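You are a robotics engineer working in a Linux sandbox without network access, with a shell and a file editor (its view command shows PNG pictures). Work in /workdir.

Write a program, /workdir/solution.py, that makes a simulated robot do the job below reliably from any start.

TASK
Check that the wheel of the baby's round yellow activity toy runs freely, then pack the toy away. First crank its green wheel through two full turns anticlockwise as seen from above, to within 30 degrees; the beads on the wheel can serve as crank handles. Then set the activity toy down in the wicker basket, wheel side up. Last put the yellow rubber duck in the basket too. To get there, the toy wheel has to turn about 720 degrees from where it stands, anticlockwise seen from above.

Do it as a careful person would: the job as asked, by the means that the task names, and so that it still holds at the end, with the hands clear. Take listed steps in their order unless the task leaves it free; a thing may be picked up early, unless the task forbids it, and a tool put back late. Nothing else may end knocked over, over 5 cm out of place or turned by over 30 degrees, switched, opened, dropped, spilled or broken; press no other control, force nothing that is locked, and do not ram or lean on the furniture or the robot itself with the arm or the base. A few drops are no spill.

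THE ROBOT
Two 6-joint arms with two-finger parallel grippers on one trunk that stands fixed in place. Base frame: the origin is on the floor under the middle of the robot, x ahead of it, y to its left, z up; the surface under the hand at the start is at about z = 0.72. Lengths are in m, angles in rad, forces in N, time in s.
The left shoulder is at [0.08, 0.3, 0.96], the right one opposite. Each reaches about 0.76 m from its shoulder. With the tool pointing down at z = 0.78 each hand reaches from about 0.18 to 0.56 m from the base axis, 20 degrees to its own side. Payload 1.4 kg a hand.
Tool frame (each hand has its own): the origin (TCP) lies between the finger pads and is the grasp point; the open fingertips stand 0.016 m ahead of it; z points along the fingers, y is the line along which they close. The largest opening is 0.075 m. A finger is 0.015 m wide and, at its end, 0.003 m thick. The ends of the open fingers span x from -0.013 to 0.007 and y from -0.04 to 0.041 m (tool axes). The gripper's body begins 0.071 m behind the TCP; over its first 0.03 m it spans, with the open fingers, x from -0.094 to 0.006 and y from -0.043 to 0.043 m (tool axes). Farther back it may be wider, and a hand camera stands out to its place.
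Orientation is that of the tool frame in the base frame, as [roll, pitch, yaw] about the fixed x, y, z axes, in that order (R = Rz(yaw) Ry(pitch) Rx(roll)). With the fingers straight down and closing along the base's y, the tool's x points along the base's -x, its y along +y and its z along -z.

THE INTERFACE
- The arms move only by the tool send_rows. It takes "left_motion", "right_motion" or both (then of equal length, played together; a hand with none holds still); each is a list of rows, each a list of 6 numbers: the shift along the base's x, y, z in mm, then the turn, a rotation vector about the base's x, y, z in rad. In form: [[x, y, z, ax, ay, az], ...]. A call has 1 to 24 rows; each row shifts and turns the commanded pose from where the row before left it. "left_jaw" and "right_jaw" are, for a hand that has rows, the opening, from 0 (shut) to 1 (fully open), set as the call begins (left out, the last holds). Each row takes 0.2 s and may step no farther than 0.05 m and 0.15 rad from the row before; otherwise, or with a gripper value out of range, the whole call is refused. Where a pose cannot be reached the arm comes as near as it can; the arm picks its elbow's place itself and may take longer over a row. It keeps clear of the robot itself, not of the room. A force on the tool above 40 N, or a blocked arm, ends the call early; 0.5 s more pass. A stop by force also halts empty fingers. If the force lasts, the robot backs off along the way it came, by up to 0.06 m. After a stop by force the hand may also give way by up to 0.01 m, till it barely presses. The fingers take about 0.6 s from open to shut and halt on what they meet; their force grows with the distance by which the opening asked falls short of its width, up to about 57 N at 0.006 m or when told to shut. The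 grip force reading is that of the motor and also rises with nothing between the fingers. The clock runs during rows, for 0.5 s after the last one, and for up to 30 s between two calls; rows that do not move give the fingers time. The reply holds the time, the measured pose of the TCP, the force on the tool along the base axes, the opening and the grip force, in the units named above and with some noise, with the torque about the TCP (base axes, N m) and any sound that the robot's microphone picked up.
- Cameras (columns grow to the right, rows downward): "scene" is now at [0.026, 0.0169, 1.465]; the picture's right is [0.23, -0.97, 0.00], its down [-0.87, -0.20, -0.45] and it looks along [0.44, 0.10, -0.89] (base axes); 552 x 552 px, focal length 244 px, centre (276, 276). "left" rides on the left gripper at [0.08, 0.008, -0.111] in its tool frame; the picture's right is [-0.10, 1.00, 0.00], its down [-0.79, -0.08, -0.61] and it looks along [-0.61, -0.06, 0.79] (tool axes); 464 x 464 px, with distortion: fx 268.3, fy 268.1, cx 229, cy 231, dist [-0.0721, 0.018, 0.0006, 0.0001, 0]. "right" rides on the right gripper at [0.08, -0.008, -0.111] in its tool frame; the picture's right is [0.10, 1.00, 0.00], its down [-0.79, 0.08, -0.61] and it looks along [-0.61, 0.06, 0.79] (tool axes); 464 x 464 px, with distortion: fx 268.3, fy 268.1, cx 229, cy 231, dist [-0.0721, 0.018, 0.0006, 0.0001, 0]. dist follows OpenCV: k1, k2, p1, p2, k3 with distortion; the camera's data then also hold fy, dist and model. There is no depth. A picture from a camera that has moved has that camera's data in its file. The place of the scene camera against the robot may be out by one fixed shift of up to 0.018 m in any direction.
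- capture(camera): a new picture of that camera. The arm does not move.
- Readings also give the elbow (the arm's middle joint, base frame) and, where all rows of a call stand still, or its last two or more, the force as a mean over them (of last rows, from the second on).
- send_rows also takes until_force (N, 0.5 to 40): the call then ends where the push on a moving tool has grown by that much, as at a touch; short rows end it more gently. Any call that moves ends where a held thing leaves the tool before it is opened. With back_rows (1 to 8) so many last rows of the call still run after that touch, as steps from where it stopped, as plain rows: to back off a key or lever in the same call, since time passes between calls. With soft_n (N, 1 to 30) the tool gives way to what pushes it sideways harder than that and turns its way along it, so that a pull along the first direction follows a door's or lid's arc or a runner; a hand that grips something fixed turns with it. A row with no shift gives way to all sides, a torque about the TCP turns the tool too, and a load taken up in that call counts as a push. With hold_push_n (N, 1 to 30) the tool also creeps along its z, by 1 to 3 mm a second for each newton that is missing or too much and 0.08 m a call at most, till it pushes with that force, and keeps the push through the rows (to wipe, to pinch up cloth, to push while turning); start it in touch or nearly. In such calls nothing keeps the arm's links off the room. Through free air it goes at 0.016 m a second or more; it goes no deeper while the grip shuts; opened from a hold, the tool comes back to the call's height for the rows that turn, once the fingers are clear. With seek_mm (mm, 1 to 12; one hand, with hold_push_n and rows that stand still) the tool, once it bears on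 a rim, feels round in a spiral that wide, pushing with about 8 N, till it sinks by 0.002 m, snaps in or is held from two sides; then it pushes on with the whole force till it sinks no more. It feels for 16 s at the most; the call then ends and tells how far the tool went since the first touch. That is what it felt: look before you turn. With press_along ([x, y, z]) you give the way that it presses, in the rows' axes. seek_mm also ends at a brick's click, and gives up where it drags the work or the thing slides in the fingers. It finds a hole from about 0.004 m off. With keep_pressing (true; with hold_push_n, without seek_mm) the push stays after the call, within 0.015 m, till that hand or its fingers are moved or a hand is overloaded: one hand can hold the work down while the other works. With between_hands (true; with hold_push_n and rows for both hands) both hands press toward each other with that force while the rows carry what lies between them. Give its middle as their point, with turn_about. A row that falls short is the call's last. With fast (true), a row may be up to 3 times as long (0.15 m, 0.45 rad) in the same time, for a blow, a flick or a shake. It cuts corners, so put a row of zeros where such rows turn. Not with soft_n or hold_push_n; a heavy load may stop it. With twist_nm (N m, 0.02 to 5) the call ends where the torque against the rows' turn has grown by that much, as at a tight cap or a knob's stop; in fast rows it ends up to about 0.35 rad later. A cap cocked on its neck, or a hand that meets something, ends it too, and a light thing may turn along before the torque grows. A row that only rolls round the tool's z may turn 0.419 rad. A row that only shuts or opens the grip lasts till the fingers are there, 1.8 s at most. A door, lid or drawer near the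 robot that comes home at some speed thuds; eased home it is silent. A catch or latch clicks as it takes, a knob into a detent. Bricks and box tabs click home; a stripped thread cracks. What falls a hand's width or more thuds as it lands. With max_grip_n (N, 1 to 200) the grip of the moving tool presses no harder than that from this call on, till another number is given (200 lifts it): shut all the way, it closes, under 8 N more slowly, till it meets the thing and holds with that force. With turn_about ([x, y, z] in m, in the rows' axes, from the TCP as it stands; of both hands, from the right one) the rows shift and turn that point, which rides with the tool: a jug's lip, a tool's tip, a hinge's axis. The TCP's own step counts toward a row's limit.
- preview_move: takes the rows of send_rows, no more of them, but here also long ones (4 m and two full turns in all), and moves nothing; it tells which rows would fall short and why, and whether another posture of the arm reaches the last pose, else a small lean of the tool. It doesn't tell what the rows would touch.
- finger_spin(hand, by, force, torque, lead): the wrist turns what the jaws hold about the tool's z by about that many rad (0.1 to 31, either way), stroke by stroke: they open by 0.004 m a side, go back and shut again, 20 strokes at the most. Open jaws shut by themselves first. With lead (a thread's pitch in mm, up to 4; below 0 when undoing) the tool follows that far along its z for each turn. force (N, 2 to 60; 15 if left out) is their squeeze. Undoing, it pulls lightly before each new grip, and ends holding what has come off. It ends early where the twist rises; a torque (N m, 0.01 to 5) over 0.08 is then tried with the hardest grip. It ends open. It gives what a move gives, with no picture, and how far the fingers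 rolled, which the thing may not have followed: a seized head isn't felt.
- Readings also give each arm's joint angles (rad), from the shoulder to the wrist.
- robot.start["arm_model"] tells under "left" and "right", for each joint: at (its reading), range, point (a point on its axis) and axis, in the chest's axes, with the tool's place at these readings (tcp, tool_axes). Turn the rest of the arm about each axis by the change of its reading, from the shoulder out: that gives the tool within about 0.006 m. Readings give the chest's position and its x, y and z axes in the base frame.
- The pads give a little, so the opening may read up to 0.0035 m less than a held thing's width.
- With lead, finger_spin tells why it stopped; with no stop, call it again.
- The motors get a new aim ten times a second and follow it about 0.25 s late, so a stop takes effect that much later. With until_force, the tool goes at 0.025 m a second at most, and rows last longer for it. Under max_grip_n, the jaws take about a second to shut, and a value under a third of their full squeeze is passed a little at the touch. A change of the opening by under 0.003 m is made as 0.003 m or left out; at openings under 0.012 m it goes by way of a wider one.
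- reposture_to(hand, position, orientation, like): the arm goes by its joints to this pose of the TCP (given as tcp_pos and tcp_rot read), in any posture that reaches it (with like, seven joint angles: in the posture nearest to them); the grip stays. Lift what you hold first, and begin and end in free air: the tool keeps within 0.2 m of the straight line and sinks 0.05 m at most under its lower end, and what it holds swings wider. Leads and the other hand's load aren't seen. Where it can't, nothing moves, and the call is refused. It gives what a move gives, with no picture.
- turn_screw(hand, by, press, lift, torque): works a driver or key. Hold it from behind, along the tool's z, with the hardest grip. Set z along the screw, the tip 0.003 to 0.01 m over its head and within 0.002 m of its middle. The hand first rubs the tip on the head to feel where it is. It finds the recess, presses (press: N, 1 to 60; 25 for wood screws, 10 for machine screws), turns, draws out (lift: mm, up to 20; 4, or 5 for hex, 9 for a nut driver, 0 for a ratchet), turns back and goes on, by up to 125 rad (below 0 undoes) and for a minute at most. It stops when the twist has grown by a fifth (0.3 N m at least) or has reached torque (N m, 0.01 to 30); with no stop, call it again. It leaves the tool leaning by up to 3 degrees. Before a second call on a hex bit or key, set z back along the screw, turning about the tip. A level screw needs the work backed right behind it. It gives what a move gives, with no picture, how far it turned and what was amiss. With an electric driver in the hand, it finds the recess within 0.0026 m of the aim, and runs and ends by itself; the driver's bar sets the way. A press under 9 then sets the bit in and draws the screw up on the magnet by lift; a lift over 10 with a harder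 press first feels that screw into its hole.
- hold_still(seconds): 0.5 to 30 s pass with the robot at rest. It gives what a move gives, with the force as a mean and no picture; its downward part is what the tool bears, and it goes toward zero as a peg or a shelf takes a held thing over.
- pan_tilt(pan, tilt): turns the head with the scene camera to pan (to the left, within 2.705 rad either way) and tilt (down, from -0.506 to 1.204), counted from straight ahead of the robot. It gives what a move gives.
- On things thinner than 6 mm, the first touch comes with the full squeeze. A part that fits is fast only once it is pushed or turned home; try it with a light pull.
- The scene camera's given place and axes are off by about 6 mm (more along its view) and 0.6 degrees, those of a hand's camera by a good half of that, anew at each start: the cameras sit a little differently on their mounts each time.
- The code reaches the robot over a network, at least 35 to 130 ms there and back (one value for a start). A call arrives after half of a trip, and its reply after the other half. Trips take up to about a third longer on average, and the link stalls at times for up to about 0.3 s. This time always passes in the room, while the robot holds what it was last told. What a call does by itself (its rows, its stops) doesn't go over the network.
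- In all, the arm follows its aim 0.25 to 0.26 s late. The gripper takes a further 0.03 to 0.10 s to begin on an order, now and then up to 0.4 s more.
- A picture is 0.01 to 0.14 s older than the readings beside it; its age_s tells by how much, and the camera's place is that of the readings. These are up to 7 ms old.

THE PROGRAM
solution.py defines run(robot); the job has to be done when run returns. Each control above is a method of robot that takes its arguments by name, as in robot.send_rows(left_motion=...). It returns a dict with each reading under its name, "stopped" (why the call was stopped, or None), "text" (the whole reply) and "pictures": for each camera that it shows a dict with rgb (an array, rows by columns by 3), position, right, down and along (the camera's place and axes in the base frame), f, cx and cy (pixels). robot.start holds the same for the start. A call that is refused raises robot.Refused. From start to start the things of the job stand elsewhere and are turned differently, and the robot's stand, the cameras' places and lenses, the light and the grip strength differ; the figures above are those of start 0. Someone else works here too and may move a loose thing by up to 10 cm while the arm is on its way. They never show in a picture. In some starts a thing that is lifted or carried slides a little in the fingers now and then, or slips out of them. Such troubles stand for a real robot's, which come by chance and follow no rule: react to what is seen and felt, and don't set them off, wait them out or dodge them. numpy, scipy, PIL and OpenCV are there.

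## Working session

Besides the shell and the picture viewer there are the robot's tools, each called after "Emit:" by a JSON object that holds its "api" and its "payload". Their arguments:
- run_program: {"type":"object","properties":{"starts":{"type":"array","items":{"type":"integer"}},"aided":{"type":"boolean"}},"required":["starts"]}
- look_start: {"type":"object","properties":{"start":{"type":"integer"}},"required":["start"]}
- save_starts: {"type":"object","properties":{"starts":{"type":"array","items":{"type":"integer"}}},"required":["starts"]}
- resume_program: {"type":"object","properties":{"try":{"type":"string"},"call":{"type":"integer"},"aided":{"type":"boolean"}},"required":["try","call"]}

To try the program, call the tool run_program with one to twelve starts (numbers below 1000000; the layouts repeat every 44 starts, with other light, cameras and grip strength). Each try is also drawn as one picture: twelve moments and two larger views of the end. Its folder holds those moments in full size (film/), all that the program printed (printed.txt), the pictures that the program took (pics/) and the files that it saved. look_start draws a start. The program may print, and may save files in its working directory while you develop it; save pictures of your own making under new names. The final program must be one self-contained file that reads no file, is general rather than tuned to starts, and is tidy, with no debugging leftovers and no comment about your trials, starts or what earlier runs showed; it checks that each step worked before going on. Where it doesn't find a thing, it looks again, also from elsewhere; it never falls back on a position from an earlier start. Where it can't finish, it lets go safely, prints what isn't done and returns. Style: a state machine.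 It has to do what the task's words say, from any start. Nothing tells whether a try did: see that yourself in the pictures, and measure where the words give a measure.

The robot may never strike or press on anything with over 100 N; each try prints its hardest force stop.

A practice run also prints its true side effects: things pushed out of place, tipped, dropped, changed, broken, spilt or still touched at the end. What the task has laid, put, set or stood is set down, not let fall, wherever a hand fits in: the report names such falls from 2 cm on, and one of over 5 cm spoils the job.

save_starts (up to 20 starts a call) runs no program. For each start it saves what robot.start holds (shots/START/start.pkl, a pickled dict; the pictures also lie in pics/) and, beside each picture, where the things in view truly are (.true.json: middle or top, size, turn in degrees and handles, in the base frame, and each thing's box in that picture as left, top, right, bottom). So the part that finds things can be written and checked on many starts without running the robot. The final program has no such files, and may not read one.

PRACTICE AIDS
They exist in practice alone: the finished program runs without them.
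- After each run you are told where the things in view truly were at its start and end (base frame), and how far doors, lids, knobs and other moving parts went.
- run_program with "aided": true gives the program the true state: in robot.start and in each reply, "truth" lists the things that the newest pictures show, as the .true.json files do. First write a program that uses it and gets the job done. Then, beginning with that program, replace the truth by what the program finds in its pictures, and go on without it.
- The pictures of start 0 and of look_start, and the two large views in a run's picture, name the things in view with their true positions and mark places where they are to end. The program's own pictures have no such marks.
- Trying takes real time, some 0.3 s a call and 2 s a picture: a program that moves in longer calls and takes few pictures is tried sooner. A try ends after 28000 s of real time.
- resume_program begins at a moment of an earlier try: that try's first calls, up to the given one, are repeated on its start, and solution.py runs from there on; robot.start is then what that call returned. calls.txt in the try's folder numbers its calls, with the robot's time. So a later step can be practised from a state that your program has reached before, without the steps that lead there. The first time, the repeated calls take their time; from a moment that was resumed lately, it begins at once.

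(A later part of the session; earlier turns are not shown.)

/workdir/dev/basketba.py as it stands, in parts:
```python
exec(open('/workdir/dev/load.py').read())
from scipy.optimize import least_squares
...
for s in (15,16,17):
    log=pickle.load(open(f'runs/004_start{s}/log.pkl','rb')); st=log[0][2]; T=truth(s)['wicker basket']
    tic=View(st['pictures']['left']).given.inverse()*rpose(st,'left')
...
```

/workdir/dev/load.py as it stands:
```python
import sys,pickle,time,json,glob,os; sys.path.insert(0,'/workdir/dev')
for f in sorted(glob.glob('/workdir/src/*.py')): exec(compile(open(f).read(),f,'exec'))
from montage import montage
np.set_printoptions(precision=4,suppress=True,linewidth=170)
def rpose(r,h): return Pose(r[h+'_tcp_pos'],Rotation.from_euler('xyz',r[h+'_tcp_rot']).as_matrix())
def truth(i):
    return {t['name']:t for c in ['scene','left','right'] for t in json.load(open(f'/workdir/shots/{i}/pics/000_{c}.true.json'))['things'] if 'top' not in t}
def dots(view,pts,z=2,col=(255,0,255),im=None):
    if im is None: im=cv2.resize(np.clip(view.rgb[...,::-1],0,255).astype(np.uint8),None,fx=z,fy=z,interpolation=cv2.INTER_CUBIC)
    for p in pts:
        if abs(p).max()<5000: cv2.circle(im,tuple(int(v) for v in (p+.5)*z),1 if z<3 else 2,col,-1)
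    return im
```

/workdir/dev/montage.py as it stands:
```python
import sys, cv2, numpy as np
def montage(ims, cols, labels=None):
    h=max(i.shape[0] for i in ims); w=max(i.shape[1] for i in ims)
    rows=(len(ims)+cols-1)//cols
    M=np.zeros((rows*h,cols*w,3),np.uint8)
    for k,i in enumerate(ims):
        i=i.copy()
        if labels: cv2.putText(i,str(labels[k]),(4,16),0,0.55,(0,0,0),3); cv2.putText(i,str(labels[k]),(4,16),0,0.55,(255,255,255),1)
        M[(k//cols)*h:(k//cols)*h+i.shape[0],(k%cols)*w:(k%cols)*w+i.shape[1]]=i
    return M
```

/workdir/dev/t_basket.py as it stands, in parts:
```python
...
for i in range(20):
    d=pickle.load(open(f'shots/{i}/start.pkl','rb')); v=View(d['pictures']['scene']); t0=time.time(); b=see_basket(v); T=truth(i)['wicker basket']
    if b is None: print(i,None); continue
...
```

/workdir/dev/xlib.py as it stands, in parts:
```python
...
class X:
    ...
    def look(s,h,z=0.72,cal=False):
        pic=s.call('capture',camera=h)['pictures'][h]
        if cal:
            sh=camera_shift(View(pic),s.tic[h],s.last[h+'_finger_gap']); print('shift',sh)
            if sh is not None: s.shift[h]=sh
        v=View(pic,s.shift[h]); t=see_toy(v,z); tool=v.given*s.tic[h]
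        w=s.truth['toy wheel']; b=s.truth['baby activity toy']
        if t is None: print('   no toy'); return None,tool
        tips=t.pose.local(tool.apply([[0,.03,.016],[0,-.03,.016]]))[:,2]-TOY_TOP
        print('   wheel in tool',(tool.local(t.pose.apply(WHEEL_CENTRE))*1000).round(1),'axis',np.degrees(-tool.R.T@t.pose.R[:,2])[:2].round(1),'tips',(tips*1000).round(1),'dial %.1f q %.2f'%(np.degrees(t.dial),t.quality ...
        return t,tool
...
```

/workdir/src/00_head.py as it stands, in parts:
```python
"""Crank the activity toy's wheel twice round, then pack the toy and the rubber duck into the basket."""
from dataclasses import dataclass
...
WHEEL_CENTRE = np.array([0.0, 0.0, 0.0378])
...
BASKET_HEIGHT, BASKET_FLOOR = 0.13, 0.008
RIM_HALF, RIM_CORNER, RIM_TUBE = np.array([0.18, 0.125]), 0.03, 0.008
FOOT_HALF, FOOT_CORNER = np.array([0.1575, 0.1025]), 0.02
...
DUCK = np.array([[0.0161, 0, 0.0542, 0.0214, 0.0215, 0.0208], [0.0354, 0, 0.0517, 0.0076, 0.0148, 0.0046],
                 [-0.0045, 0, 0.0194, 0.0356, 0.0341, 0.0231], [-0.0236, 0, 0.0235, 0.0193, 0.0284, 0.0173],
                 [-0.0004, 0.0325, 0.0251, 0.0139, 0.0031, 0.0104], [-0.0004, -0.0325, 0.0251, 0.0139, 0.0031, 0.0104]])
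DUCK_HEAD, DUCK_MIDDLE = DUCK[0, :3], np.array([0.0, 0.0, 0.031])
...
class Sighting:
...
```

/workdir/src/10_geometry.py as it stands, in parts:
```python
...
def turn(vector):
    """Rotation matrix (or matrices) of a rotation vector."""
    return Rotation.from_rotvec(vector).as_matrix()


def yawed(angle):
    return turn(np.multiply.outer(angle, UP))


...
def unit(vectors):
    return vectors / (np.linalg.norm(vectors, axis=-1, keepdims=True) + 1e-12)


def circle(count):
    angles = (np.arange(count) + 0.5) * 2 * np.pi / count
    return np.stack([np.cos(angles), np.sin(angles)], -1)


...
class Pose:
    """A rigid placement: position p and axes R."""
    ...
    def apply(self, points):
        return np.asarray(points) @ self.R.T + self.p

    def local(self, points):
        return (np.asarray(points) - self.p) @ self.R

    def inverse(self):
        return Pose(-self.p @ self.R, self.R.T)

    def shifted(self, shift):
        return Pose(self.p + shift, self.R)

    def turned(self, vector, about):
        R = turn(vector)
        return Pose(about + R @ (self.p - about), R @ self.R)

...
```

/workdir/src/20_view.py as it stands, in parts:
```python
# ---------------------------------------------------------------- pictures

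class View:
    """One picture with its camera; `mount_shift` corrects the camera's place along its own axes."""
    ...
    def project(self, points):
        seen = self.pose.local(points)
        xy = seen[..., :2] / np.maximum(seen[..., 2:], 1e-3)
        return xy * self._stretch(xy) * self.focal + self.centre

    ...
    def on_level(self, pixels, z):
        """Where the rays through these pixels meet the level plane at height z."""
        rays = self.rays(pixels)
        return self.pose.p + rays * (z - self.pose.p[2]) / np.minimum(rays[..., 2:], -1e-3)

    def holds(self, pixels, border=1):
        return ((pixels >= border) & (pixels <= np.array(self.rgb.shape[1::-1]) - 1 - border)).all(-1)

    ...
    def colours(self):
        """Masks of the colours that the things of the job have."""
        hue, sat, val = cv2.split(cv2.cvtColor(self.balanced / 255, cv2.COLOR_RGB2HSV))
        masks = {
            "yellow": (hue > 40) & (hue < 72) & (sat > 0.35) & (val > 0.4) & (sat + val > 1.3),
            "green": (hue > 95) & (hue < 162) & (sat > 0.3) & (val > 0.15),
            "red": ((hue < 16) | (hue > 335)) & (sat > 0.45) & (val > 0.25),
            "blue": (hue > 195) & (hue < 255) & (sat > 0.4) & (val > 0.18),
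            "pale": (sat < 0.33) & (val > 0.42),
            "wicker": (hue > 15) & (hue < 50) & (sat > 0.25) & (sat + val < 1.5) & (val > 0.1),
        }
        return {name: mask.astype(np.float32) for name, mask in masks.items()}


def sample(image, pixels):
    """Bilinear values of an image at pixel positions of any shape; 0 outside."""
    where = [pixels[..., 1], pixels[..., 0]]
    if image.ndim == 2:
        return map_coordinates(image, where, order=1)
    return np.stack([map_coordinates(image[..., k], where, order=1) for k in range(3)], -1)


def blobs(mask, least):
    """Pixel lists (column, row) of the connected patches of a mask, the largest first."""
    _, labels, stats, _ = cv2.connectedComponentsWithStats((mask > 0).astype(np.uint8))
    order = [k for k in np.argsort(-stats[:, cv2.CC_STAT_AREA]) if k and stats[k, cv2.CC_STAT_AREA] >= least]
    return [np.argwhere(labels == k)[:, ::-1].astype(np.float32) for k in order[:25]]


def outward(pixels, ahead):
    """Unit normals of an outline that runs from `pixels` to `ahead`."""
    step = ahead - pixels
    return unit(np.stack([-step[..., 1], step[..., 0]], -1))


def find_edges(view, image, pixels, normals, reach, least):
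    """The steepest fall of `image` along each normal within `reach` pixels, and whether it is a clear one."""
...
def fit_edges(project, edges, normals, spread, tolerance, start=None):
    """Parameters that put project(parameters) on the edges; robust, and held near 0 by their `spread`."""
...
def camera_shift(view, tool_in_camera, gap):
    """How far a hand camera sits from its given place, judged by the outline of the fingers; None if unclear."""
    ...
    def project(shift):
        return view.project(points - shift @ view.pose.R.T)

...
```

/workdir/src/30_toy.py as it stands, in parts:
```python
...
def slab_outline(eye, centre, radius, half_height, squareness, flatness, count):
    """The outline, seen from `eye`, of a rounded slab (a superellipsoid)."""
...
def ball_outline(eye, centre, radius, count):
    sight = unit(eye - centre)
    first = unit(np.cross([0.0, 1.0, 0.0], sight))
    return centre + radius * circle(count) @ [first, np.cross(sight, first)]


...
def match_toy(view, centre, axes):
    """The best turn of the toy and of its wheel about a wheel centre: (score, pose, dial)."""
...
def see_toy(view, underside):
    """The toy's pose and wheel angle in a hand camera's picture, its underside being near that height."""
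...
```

```bash
cd /workdir && sed -i 's/np.array(\[0.18, 0.125\]), 0.03, 0.008/np.array([0.18, 0.125]), 0.033, 0.008/' src/00_head.py && cat > src/35_duck.py <<'E'
# ---------------------------------------------------------------- seeing the duck

def duck_parts_hit(eye, rays):
    """For rays from `eye` in the duck's frame: which of its ellipsoids each one meets."""
    sight, ways = (eye[..., None, :] - DUCK[:, :3]) / DUCK[:, 3:], unit(rays[..., None, :] / DUCK[:, 3:])
    return (sight * sight).sum(-1) - (sight * ways).sum(-1) ** 2 < 1


def duck_outline(eye):
    """The duck's outline seen from `eye`: points, and points a little further on."""
    loops = []
    for centre, radii in zip(DUCK[:, :3], DUCK[:, 3:]):
        sight = (eye - centre) / radii
        nearness = 1 / (sight @ sight)
        loops.append(centre + radii * (sight * nearness + ball_outline(sight, 0.0, np.sqrt(1 - nearness), 36)))
    loops = np.array(loops)
    free = ~(duck_parts_hit(eye, loops - eye) & ~np.eye(len(DUCK), dtype=bool)[:, None]).any(-1)
    return loops[free], (loops + 0.01 * (np.roll(loops, -1, 1) - np.roll(loops, 1, 1)))[free]


def duck_depth(axes):
    """How far the duck reaches below its middle when it is turned like this."""
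    up = axes[2]
    return (np.linalg.norm(DUCK[:, 3:] * up, axis=1) - (DUCK[:, :3] - DUCK_MIDDLE) @ up).max()


def match_duck(view, middle, turns, unknown):
    """Poses of the duck near `middle` that explain the picture's colours, the best first: (score, pose)."""
    eye, cell = view.pose.p, 0.004
    sight = unit(middle - eye)
    first = unit(np.cross(view.pose.R[:, 1], sight))
    plane = np.array([first, np.cross(sight, first)]) * cell

    def grid(half):
        return middle + np.stack(np.meshgrid(*[np.arange(-half, half + 1)] * 2), -1) @ plane

    pixels = view.project(grid(24))
    beak = sample(view.colours["beak"], pixels)
    known = view.holds(pixels) * (1 - sample(unknown, pixels))
    evidence = np.float32((2 * np.maximum(sample(view.colours["yellow"], pixels), beak) - 1) * known)
    rays, matches = grid(15) - eye, []
    for axes in turns:
        hit = duck_parts_hit((eye - middle) @ axes + DUCK_MIDDLE, rays @ axes)
        body = np.float32(hit.any(-1))
        score = cv2.matchTemplate(evidence, 2 * body - cv2.dilate(body, np.ones((5, 5))), cv2.TM_CCORR)
        score += 2 * cv2.matchTemplate(np.float32(beak * known), np.float32(hit[..., 1]), cv2.TM_CCORR)
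        row, column = np.unravel_index(score.argmax(), score.shape)
        place = middle + np.array([column - 9, row - 9]) @ plane
        matches.append((score.max() / (2 * body.sum()), Pose(place - axes @ DUCK_MIDDLE, axes)))
    return sorted(matches, key=lambda match: -match[0])


def refine_duck(view, guess, unknown, lean):
    """Fit the duck's outline to the picture; `lean` is how far its upright may be off the guess."""
    glow, brightest = view.rgb @ np.float32([0.7, 0.3, -1]), view.rgb.max(-1)
    middle = guess.apply(DUCK_MIDDLE)
    size = view.focal[0] / np.linalg.norm(middle - view.pose.p) / 1000
    x = np.zeros(6)

    def moved(x):
        return guess.turned(x[3:], middle).shifted(x[:3])

    for reach in (max(3, 6 * size), max(2.5, 4 * size), 3, 2):
        pose = moved(x)
        points, ahead = duck_outline(pose.local(view.pose.p))
        pixels = view.project(pose.apply(points))
        normals = outward(pixels, view.project(pose.apply(ahead)))
        edges, clear = find_edges(view, glow, pixels, normals, reach, 30)
        clear &= sample(brightest, edges + 2.5 * normals) > 0.25 * sample(brightest, edges - 2.5 * normals)
        if clear.sum() < 20:
            return None
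        x, miss, _ = fit_edges(lambda x: view.project(moved(x).apply(points[clear])), edges[clear], normals[clear],
                               [0.02, 0.02, 0.006, lean, lean, 0.3], max(reach / 4, 0.8), x)
    fitting = np.zeros(len(points), bool)
    fitting[clear] = abs(miss) < max(0.8, 0.8 * size)
    open_view = view.holds(pixels) & (sample(unknown, pixels + 2.5 * normals) < 0.5) | fitting
    return Sighting(moved(x), fitting.sum() / max(open_view.sum(), 0.6 * len(points)))


def see_duck(view, floor, toy):
    """The duck, standing or lying on a surface at that height; the toy's pose, if known, keeps its yellow out."""
    covered = np.zeros(view.rgb.shape[:2], np.float32)
    if toy is not None and view.pose.local(toy.p)[2] > 0.08:
        outline = slab_outline(toy.local(view.pose.p), np.array([0, 0.002, 0.0165]), 0.091, 0.02, 2.48, 3.8, 40)
        cv2.fillPoly(covered, [np.int32(view.project(toy.apply(outline)))], 1.0)
    unknown = np.maximum(covered, view.colours["dark"])
    yellow = cv2.morphologyEx(view.colours["yellow"] * (1 - covered), cv2.MORPH_OPEN, np.ones((3, 3), np.uint8))
    middles = []
    for blob in blobs(yellow, 60):
        middle = view.on_level(blob.mean(0), floor + DUCK_MIDDLE[2])
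        area = len(blob) * (view.pose.local(middle)[2] / view.focal[0]) ** 2
        if 0.0008 < area < 0.012 and np.hypot(*middle[:2]) < 1.0:
            middles.append(middle)
    upright = yawed(np.radians(np.arange(0, 360, 15)))
    tipped = [turn([*way, 0]) for way in np.r_[0.8 * circle(6), 1.5 * circle(10), 2.2 * circle(6), [[np.pi, 0]]]]
    best = None
    for turns, lean in ((upright, 0.03), ([yaw @ tip for yaw in upright[::2] for tip in tipped], 0.3)):
        for middle in middles[:4]:
            for score, pose in match_duck(view, middle, turns, unknown)[:3]:
                fit = refine_duck(view, pose, unknown, lean) if score > 0.3 else None
                if fit and fit.quality > (best.quality + (0.1 if best.pose.lean < 0.2 < lean else 0) if best else 0.5):
                    best = fit
        if best and best.quality > 0.75:
            break
    return best


E
python3 - <<'E'
s=open('/workdir/src/20_view.py').read()
s=s.replace('''            "blue":''','''            "beak": ((hue < 28) | (hue > 345)) & (sat > 0.6) & (val > 0.5),
            "blue":''')
s=s.replace('''            "wicker":''','''            "dark": (sat < 0.3) & (val < 0.36),
            "wicker":''')
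open('/workdir/src/20_view.py','w').write(s)
s=open('/workdir/src/30_toy.py').read()
s=s.rstrip('\n')+'''


def spot_toy(view, underside):
    """The toy's rough pose from afar: a green wheel in the middle of a yellow disc."""
    wheels = cv2.morphologyEx(view.colours["green"], cv2.MORPH_CLOSE, np.ones((5, 5), np.uint8))
    ring, best = np.c_[circle(24), np.zeros(24)], None
    for blob in blobs(wheels, 30):
        centre = view.on_level((blob.min(0) + blob.max(0)) / 2, underside + WHEEL_CENTRE[2])
        wheel, body, beyond = (sample(view.colours[colour], view.project(centre + radius * ring)).mean()
                               for colour, radius in (("green", 0.015), ("yellow", 0.042), ("yellow", 0.13)))
        if wheel > 0.2 and body - beyond > (best.quality if best else 0.3):
            best = Sighting(match_toy(view, centre, np.eye(3))[1], body - beyond)
    return best


'''
open('/workdir/src/30_toy.py','w').write(s)
E
cat > dev/t_duck.py <<'E'
exec(open('/workdir/dev/load.py').read())
ims=[]
def rep(tag,v,toy,T):
    t0=time.time(); k=see_duck(v,.72,toy)
    if k is None: print(tag,'none %.2fs'%(time.time()-t0)); return
    print(tag,'%.2fs'%(time.time()-t0),((k.pose.p-[*T['centre'][:2],.72])*1000).round(1),round((np.degrees(k.pose.yaw)-T['yaw']+180)%360-180,1),round(np.degrees(k.pose.lean),1),round(k.quality,2))
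for i in range(20):
    d=pickle.load(open(f'shots/{i}/start.pkl','rb')); v=View(d['pictures']['scene']); T=truth(i); t=spot_toy(v,.72); TT=T['baby activity toy']
    print(i,'toy',((t.pose.p-[*TT['centre'][:2],.72])*1000).round(1),round((np.degrees(t.pose.yaw)-TT['yaw']+180)%360-180,1),round(t.quality,2),end=' | ')
    rep('duck',v,t.pose,T.get('rubber duck',{'centre':[0,0],'yaw':0}))
for s in (15,17,16):
    log=pickle.load(open(f'runs/004_start{s}/log.pkl','rb')); st=log[0][2]; T=truth(s)['rubber duck']
    tic=View(st['pictures']['right']).given.inverse()*rpose(st,'right')
    L=[l[2]['pictures']['right'] for l in log if 'right' in l[2].get('pictures',{})]
    sh=[camera_shift(View(p),tic,.075) for p in L]; sh=np.median([x for x in sh if x is not None],0)
    for p in L:
        v=View(p,sh); t=see_toy(v,.72) or spot_toy(v,.72); rep(s,v,t and t.pose,T)
E
python3 dev/t_duck.py
```

```text
0 toy [ 6.2 -6.3 -0. ] 2.0 0.84 | duck 0.22s [ 14.3 -11.8  -7.4] -0.9 1.1 0.89
1 toy [ 3.9 13.2  0. ] 2.0 0.87 | duck none 1.01s
2 toy [ 10.5 -10.3   0. ] -2.0 0.82 | duck 0.28s [ 19.9 -16.    0.3] 2.8 0.5 0.94
3 toy [17.1 -2.6  0. ] 1.0 0.83 | duck 0.09s [28.8 -9.2  0.9] 0.3 0.7 0.96
4 toy [ 7.9 -3.3  0. ] 1.0 0.87 | duck 0.30s [18.4 -9.4  1.2] 17.9 1.9 0.84
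5 toy [-12.5   2.    0. ] 1.0 0.82 | duck 0.26s [-5.4 -2.8 -3.7] 1.7 0.5 0.92
6 toy [-3.4 -3.3  0. ] 0.0 0.84 | duck 0.28s [-0.5 -5.2 -3.9] -1.9 0.6 0.82
7 toy [ 3.  -9.3  0. ] 1.0 0.86 | duck 0.21s [ 10.1 -12.   -4.9] -1.8 0.8 0.96
8 toy [20.1 -8.1  0. ] 0.0 0.83 | duck 0.20s [ 28.5 -14.2   4.9] 2.7 0.6 1.0
9 toy [  4.4 -11.5   0. ] -2.0 0.83 | duck none 0.83s
10 toy [1.  1.4 0. ] -3.0 0.72 | duck 0.26s [4.1 0.1 3.8] -12.3 1.1 0.88
11 toy [-10.8   4.7   0. ] 0.0 0.69 | duck 0.09s [-13.6   8.8  -0.9] -10.3 1.2 0.96
12 toy [-2.  -6.6  0. ] 1.0 0.81 | duck 0.14s [ -0.3 -11.6   0.1] 0.1 0.2 1.0
13 toy [7.2 1.  0. ] 2.0 0.83 | duck 0.29s [10.8  2.5  2.3] 0.5 0.1 1.0
14 toy [ 9.1 -9.3  0. ] 0.0 0.8 | duck none 0.01s
15 toy [ 3.6 -2.5  0. ] 1.0 0.83 | duck 0.22s [ 5.2 -7.8  1.8] -10.7 0.2 0.88
16 toy [-0.9  4.7  0. ] 1.0 0.79 | duck 0.29s [ 7.2  3.5 -4.5] -1.7 1.4 0.94
17 toy [-10.3  -4.3   0. ] 0.0 0.82 | duck 0.11s [-8.3 -4.3 -3.2] -3.1 1.8 0.94
18 toy [-3.9 -2.5  0. ] 0.0 0.83 | duck 0.28s [-5.  -1.6  3.8] 4.7 0.2 0.84
19 toy [-3.2  4.3  0. ] 1.0 0.86 | duck 0.16s [-0.7  7.5  1.1] -67.1 0.3 1.0
15 0.07s [-5.2 -3.4 -0. ] -1.8 0.9 0.88
15 0.07s [-7.5 -5.2 -0.1] -2.6 0.2 0.99
15 0.08s [-3.8 -1.9  0.1] -1.2 0.7 0.97
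15 0.15s [-2.7 -0.7 -0.1] -1.0 1.0 0.95
15 0.08s [-1.7  0.6 -0.2] -1.5 0.6 0.95
15 0.08s [-2.8 -0.9  0. ] -5.3 0.9 0.97
15 0.08s [-4.2 -2.   0.5] -4.3 0.9 0.98
15 0.08s [0.9 3.1 1.6] -1.9 0.5 0.89
15 0.08s [2.5 1.5 0.8] -2.5 0.5 0.91
15 0.10s [ 0.5  0.5 -2.4] -1.1 0.4 0.9
15 0.12s [-2.8 -0.7  0.2] -1.4 0.7 0.97
17 0.12s [-8.3 -0.1  4.2] 0.8 1.2 0.84
17 0.08s [-11.9   3.5   3.7] 0.3 0.7 0.89
17 0.08s [-6.3 -0.6 -1.8] -0.3 0.8 0.94
17 0.08s [-4.5 -1.7 -1.4] 0.0 1.0 0.97
17 0.07s [-3.  -2.1 -1.1] 0.5 0.8 0.97
17 0.08s [-2.1 -2.9  0.6] 1.5 1.9 0.87
17 0.08s [ 0.1 -1.1  0.5] 1.1 1.3 0.96
17 0.08s [-4.3  1.3 -2. ] 4.8 0.8 0.99
17 0.08s [-5.1  1.4 -1.2] 3.2 0.8 0.96
17 0.08s [-1.6 -1.  -5.5] 0.1 0.9 0.9
17 0.08s [-4.3 -1.7 -0.7] -0.1 1.1 0.97
16 0.36s [-18.2 -14.9  -0.3] -24.9 28.5 0.8
16 0.35s [-44.  -16.9  24.9] 161.9 92.5 0.88
16 0.13s [-4.2 -8.3 -4.1] 1.1 1.4 0.9
16 0.07s [-18.  -53.   -0.1] 0.3 1.9 0.82
16 0.35s [  6.  -69.3  23.4] 73.0 71.2 0.62
16 none 0.34s
16 none 0.67s
16 0.08s [-33.4 -92.5   3.4] 5.3 4.1 0.88
16 0.15s [-34.  -91.    5.1] 8.1 3.7 0.89
16 0.08s [-30.  -93.3  -4.5] 6.0 2.5 0.82
16 0.08s [-31.7 -93.7   2.6] 6.7 3.6 0.9
```

```bash
cd /workdir && cat > dev/t_duck2.py <<'E'
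exec(open('/workdir/dev/load.py').read())
ims=[]
s=16
log=pickle.load(open(f'runs/004_start{s}/log.pkl','rb')); st=log[0][2]; T=truth(s)['rubber duck']
tic=View(st['pictures']['right']).given.inverse()*rpose(st,'right')
L=[l[2]['pictures']['right'] for l in log if 'right' in l[2].get('pictures',{})]
sh=[camera_shift(View(p),tic,.075) for p in L]; sh=np.median([x for x in sh if x is not None],0)
for p in [L[i] for i in (0,1,4,5)]:
    v=View(p,sh); t=see_toy(v,.72) or spot_toy(v,.72); k=see_duck(v,.72,t and t.pose)
    ims.append(dots(v,v.project(k.pose.apply(duck_outline(k.pose.local(v.pose.p))[0])) if k else [],z=1))
    ims.append(np.uint8(255*np.dstack([v.colours['dark'],v.colours['yellow'],v.colours['beak']])))
cv2.imwrite('view/m0.png',montage(ims,4))
E
python3 dev/t_duck2.py
```

```text
(no output)
```

View /workdir/view/m0.png

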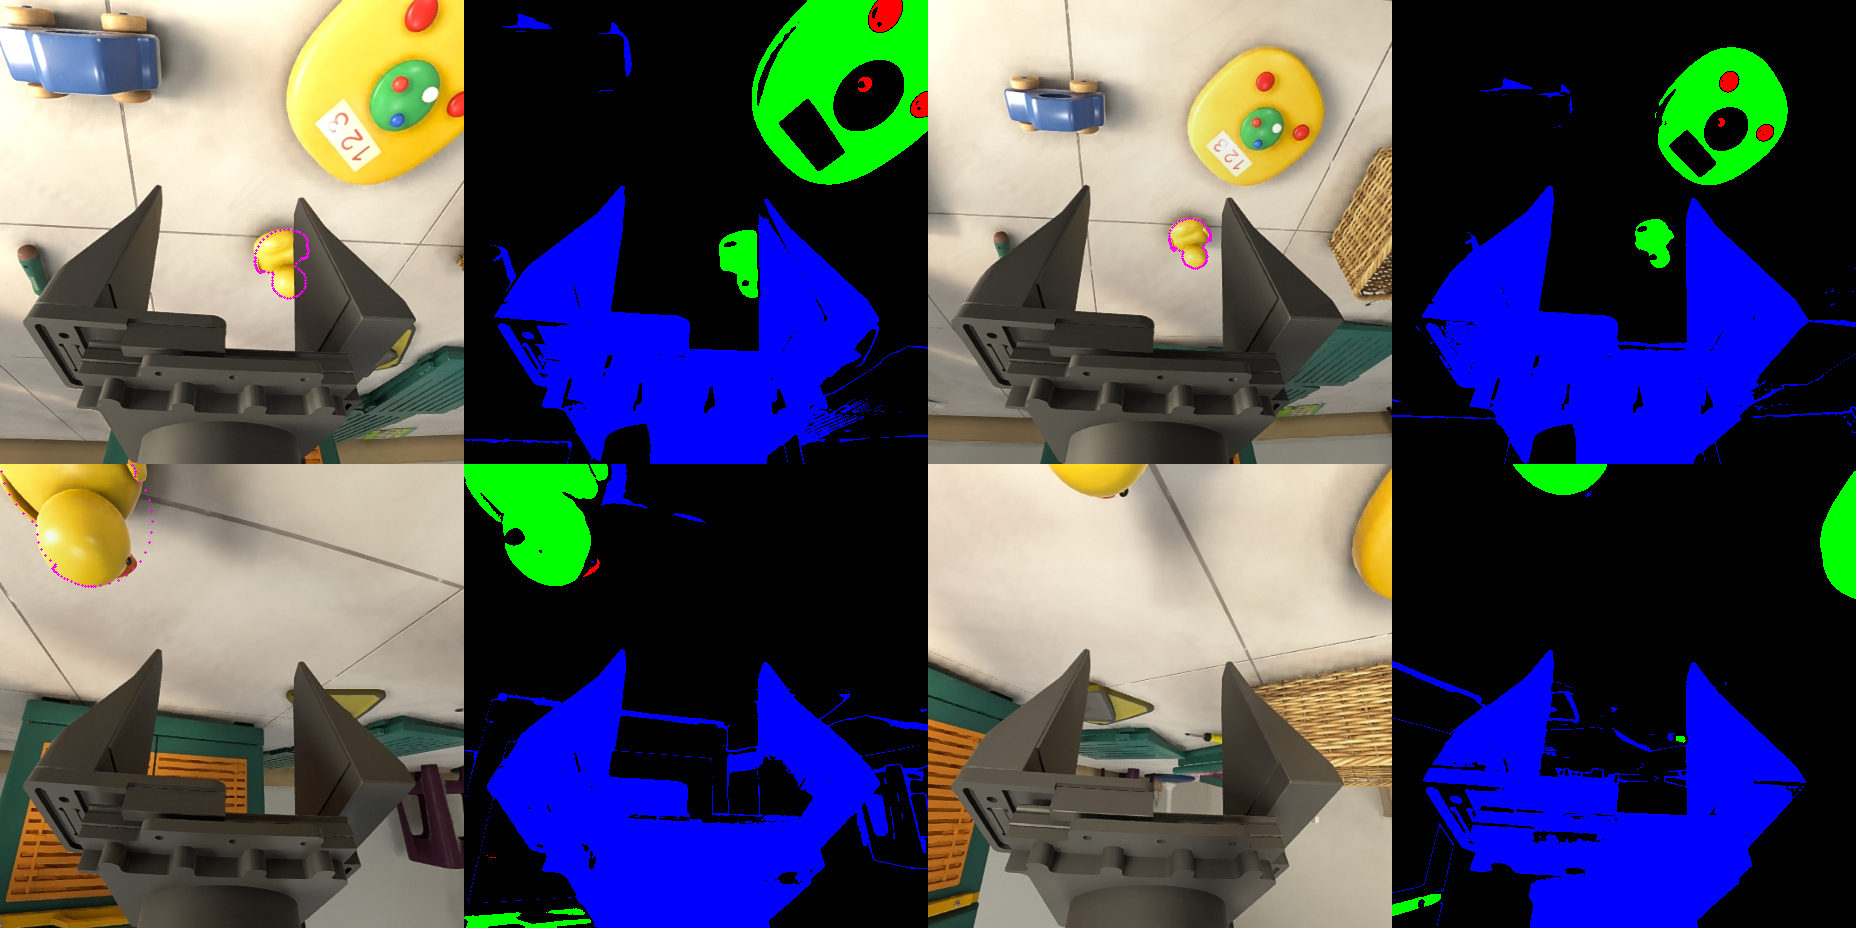

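```bash
cd /workdir && python3 - <<'E'
exec(open('dev/load.py').read())
log=pickle.load(open('runs/003_start6/log.pkl','rb')); st=log[0][2]
gap=.075; P=[]
for tag,k,r in log:
    gap=r.get('right_finger_gap',gap)
    if 'right' in r.get('pictures',{}): P.append((gap,r['pictures']['right']))
print([round(g,3) for g,_ in P])
a=P[1]; b=[p for p in P if p[0]<.06][0]
ims=[]
for g,p in (a,b):
    im=cv2.resize(np.uint8(255*(np.asarray(p['rgb'])[...,::-1]/255.)**.6)[160:464],None,fx=2,fy=2,interpolation=cv2.INTER_CUBIC); ims.append(im)
log=pickle.load(open('runs/004_start15/log.pkl','rb'))
S=[l[2]['pictures']['scene'] for l in log if 'scene' in l[2].get('pictures',{})]
ims+=[np.asarray(S[1]['rgb'])[...,::-1].astype(np.uint8),np.asarray(S[4]['rgb'])[...,::-1].astype(np.uint8)]
cv2.imwrite('view/m0.png',montage(ims,2)); pickle.dump((a,b,st),open('dev/tmp.pkl','wb'))
E
```

```text
[0.075, 0.075, 0.075, 0.075, 0.056, 0.056, 0.056, 0.056, 0.075, 0.075, 0.075, 0.075, 0.056, 0.056, 0.056, 0.056, 0.075, 0.075, 0.075, 0.075, 0.056, 0.056, 0.056, 0.056, 0.056, 0.056, 0.056, 0.056, 0.056, 0.056, 0.056, 0.075, 0.075]
```

View /workdir/view/m0.png

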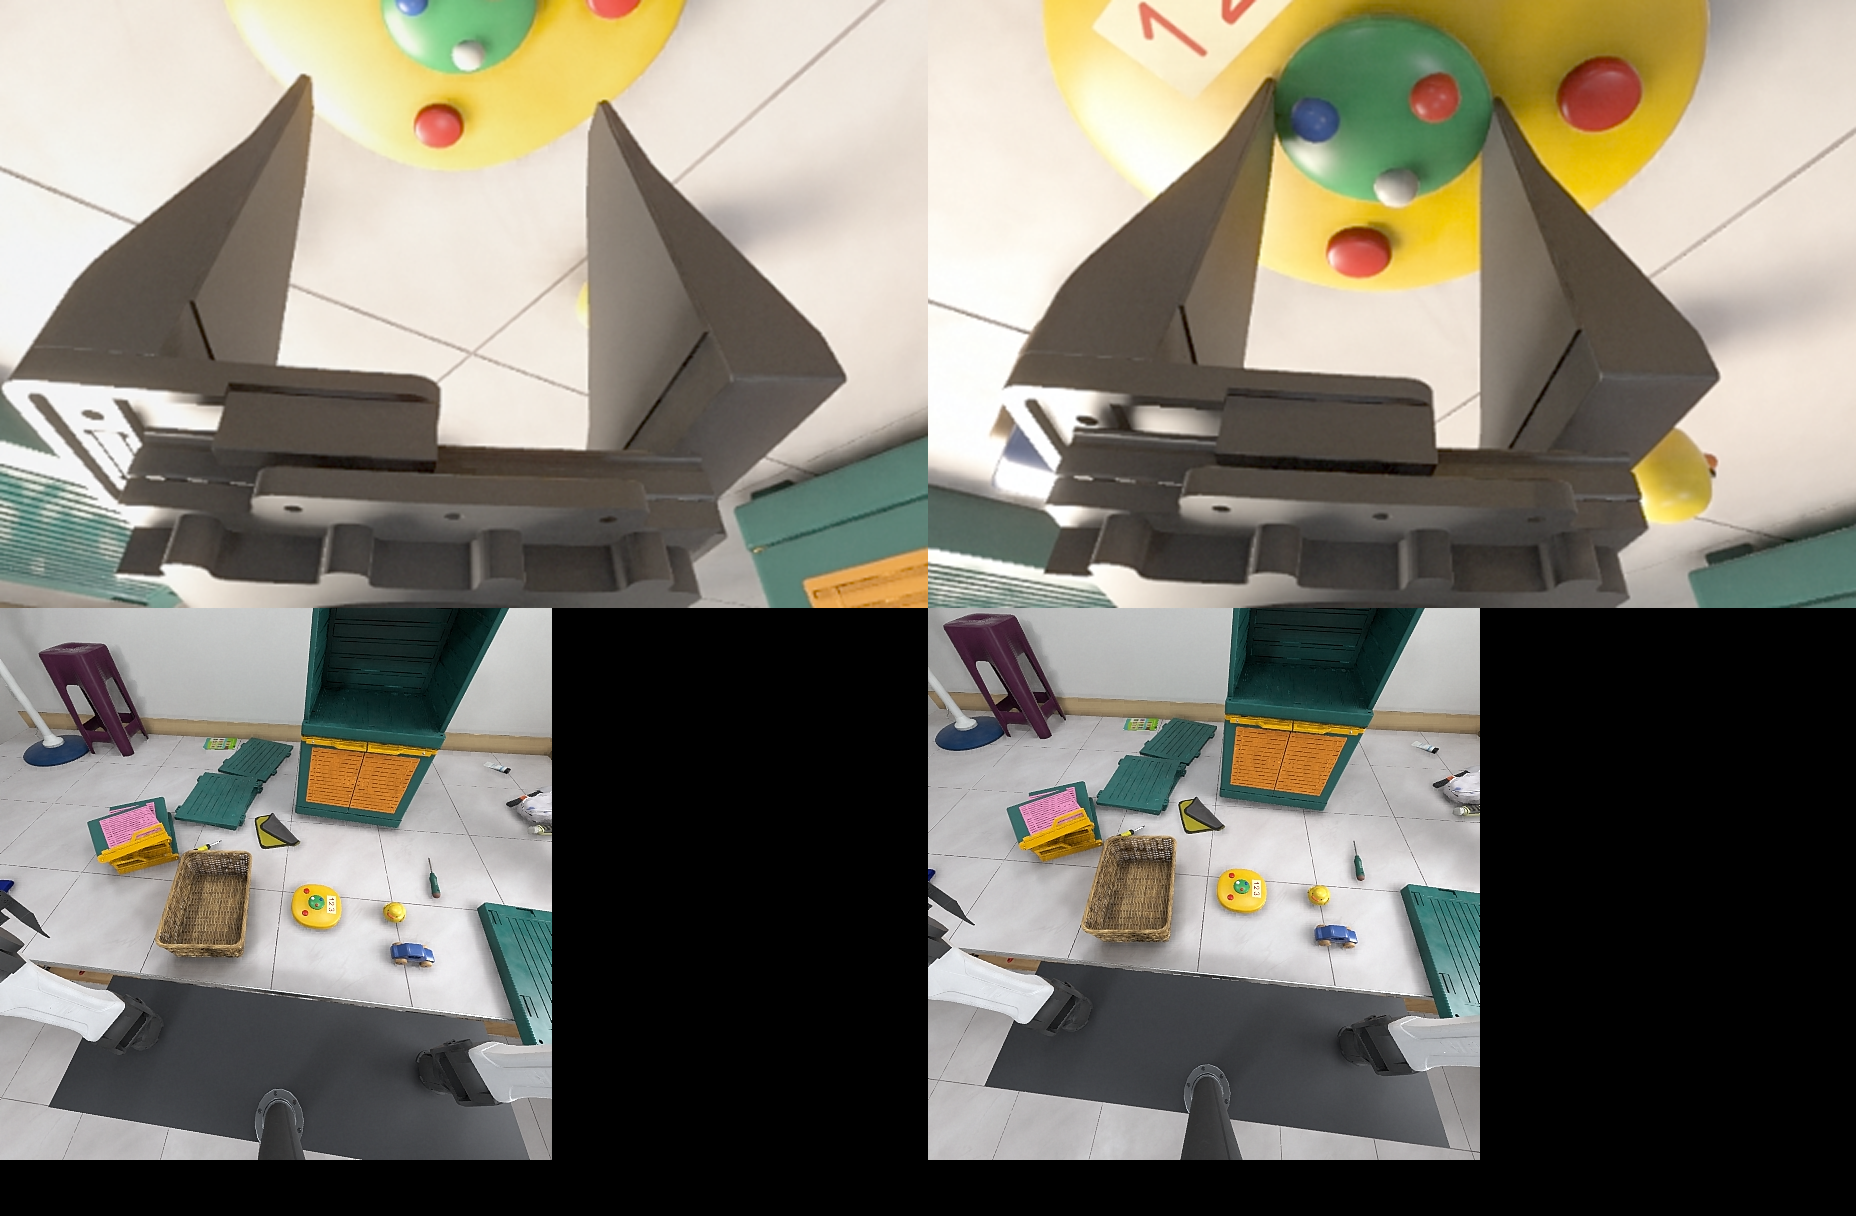

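```bash
cd /workdir && python3 - <<'E'
exec(open('dev/load.py').read())
log=pickle.load(open('runs/004_start15/log.pkl','rb'))
S=[l[2]['pictures']['scene'] for l in log if 'scene' in l[2].get('pictures',{})]
v=View(S[1])
for z in (.85,.87,.89): print(z,v.on_level([[114,368],[50,498],[485,413]],z))
d=pickle.load(open('shots/4/start.pkl','rb')); v=View(d['pictures']['scene']); print(v.on_level([[126,345],[75,460],[476,460],[430,345]],.87))
print(log[1][2]['text']); print([ (t,r['stopped']) for t,k,r in pickle.load(open('runs/003_start6/log.pkl','rb')) if r.get('stopped')])
print(log[1][2].keys())
E
```

```text
0.85 [[ 0.16    0.4351  0.85  ]
 [-0.084   0.4342  0.85  ]
 [ 0.1654 -0.4542  0.85  ]]
0.87 [[ 0.1562  0.4215  0.87  ]
 [-0.0801  0.4207  0.87  ]
 [ 0.1614 -0.4394  0.87  ]]
0.89 [[ 0.1524  0.408   0.89  ]
 [-0.0761  0.4072  0.89  ]
 [ 0.1574 -0.4246  0.89  ]]
[[ 0.1516  0.4197  0.87  ]
 [-0.0939  0.4425  0.87  ]
 [-0.089  -0.4407  0.87  ]
 [ 0.1562 -0.4285  0.87  ]]
time_s: 1.6
left_tcp_pos: [0.3295, 0.3014, 0.9962]
left_tcp_rot: [3.141, -0.01, 3.141]
left_ft_force: [4.1, -0.4, 0.4]
left_wrist_torque: [0.03, -0.08, 0.02]
left_finger_gap: 0.075
left_finger_force: 0.1
left_joint angles: [-0.003, 0.169, 0.0, 1.578, 1.405, 1.571, -0.005]
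left_elbow: [0.1249, 0.2998, 1.2201]
right_tcp_pos: [0.3968, -0.2992, 0.8856]
right_tcp_rot: [-3.135, 0.0, -3.131]
right_ft_force: [-0.9, 0.1, -0.7]
right_wrist_torque: [-0.02, 0.01, 0.01]
right_finger_gap: 0.075
right_finger_force: 0.0
right_joint angles: [0.007, 0.466, 0.0, 1.627, 1.049, 1.578, -0.005]
right_elbow: [0.199, -0.2991, 1.1961]
left joints allow a turn about the tool's z of: [2.094, -2.094]
chest position: [-0.0, 0.0, 0.9599]
chest axes: [[1.0, 0.0, 0.0], [0.0, 1.0, 0.0], [0.0, 0.0, 1.0]]
head pan, tilt: [0.117, 0.944]
[('send_rows:touch', "stopped in row 9 (right hand): the force on the tool changed by as much as was asked; the commanded pose now lies on the row's line, as far along as the tool got")]
dict_keys(['stopped', 'text', 'time_s', 'left_tcp_pos', 'left_tcp_rot', 'left_ft_force', 'left_wrist_torque', 'left_finger_gap', 'left_finger_force', 'left_joint angles', 'left_elbow', 'right_tcp_pos', 'right_tcp_rot', 'right_ft_force', 'right_wrist_torque', 'right_finger_gap', 'right_finger_force', 'right_joint angles', 'right_elbow', "left joints allow a turn about the tool's z of", 'chest position', 'chest axes', 'head pan, tilt', 'truth', 'pictures'])
```

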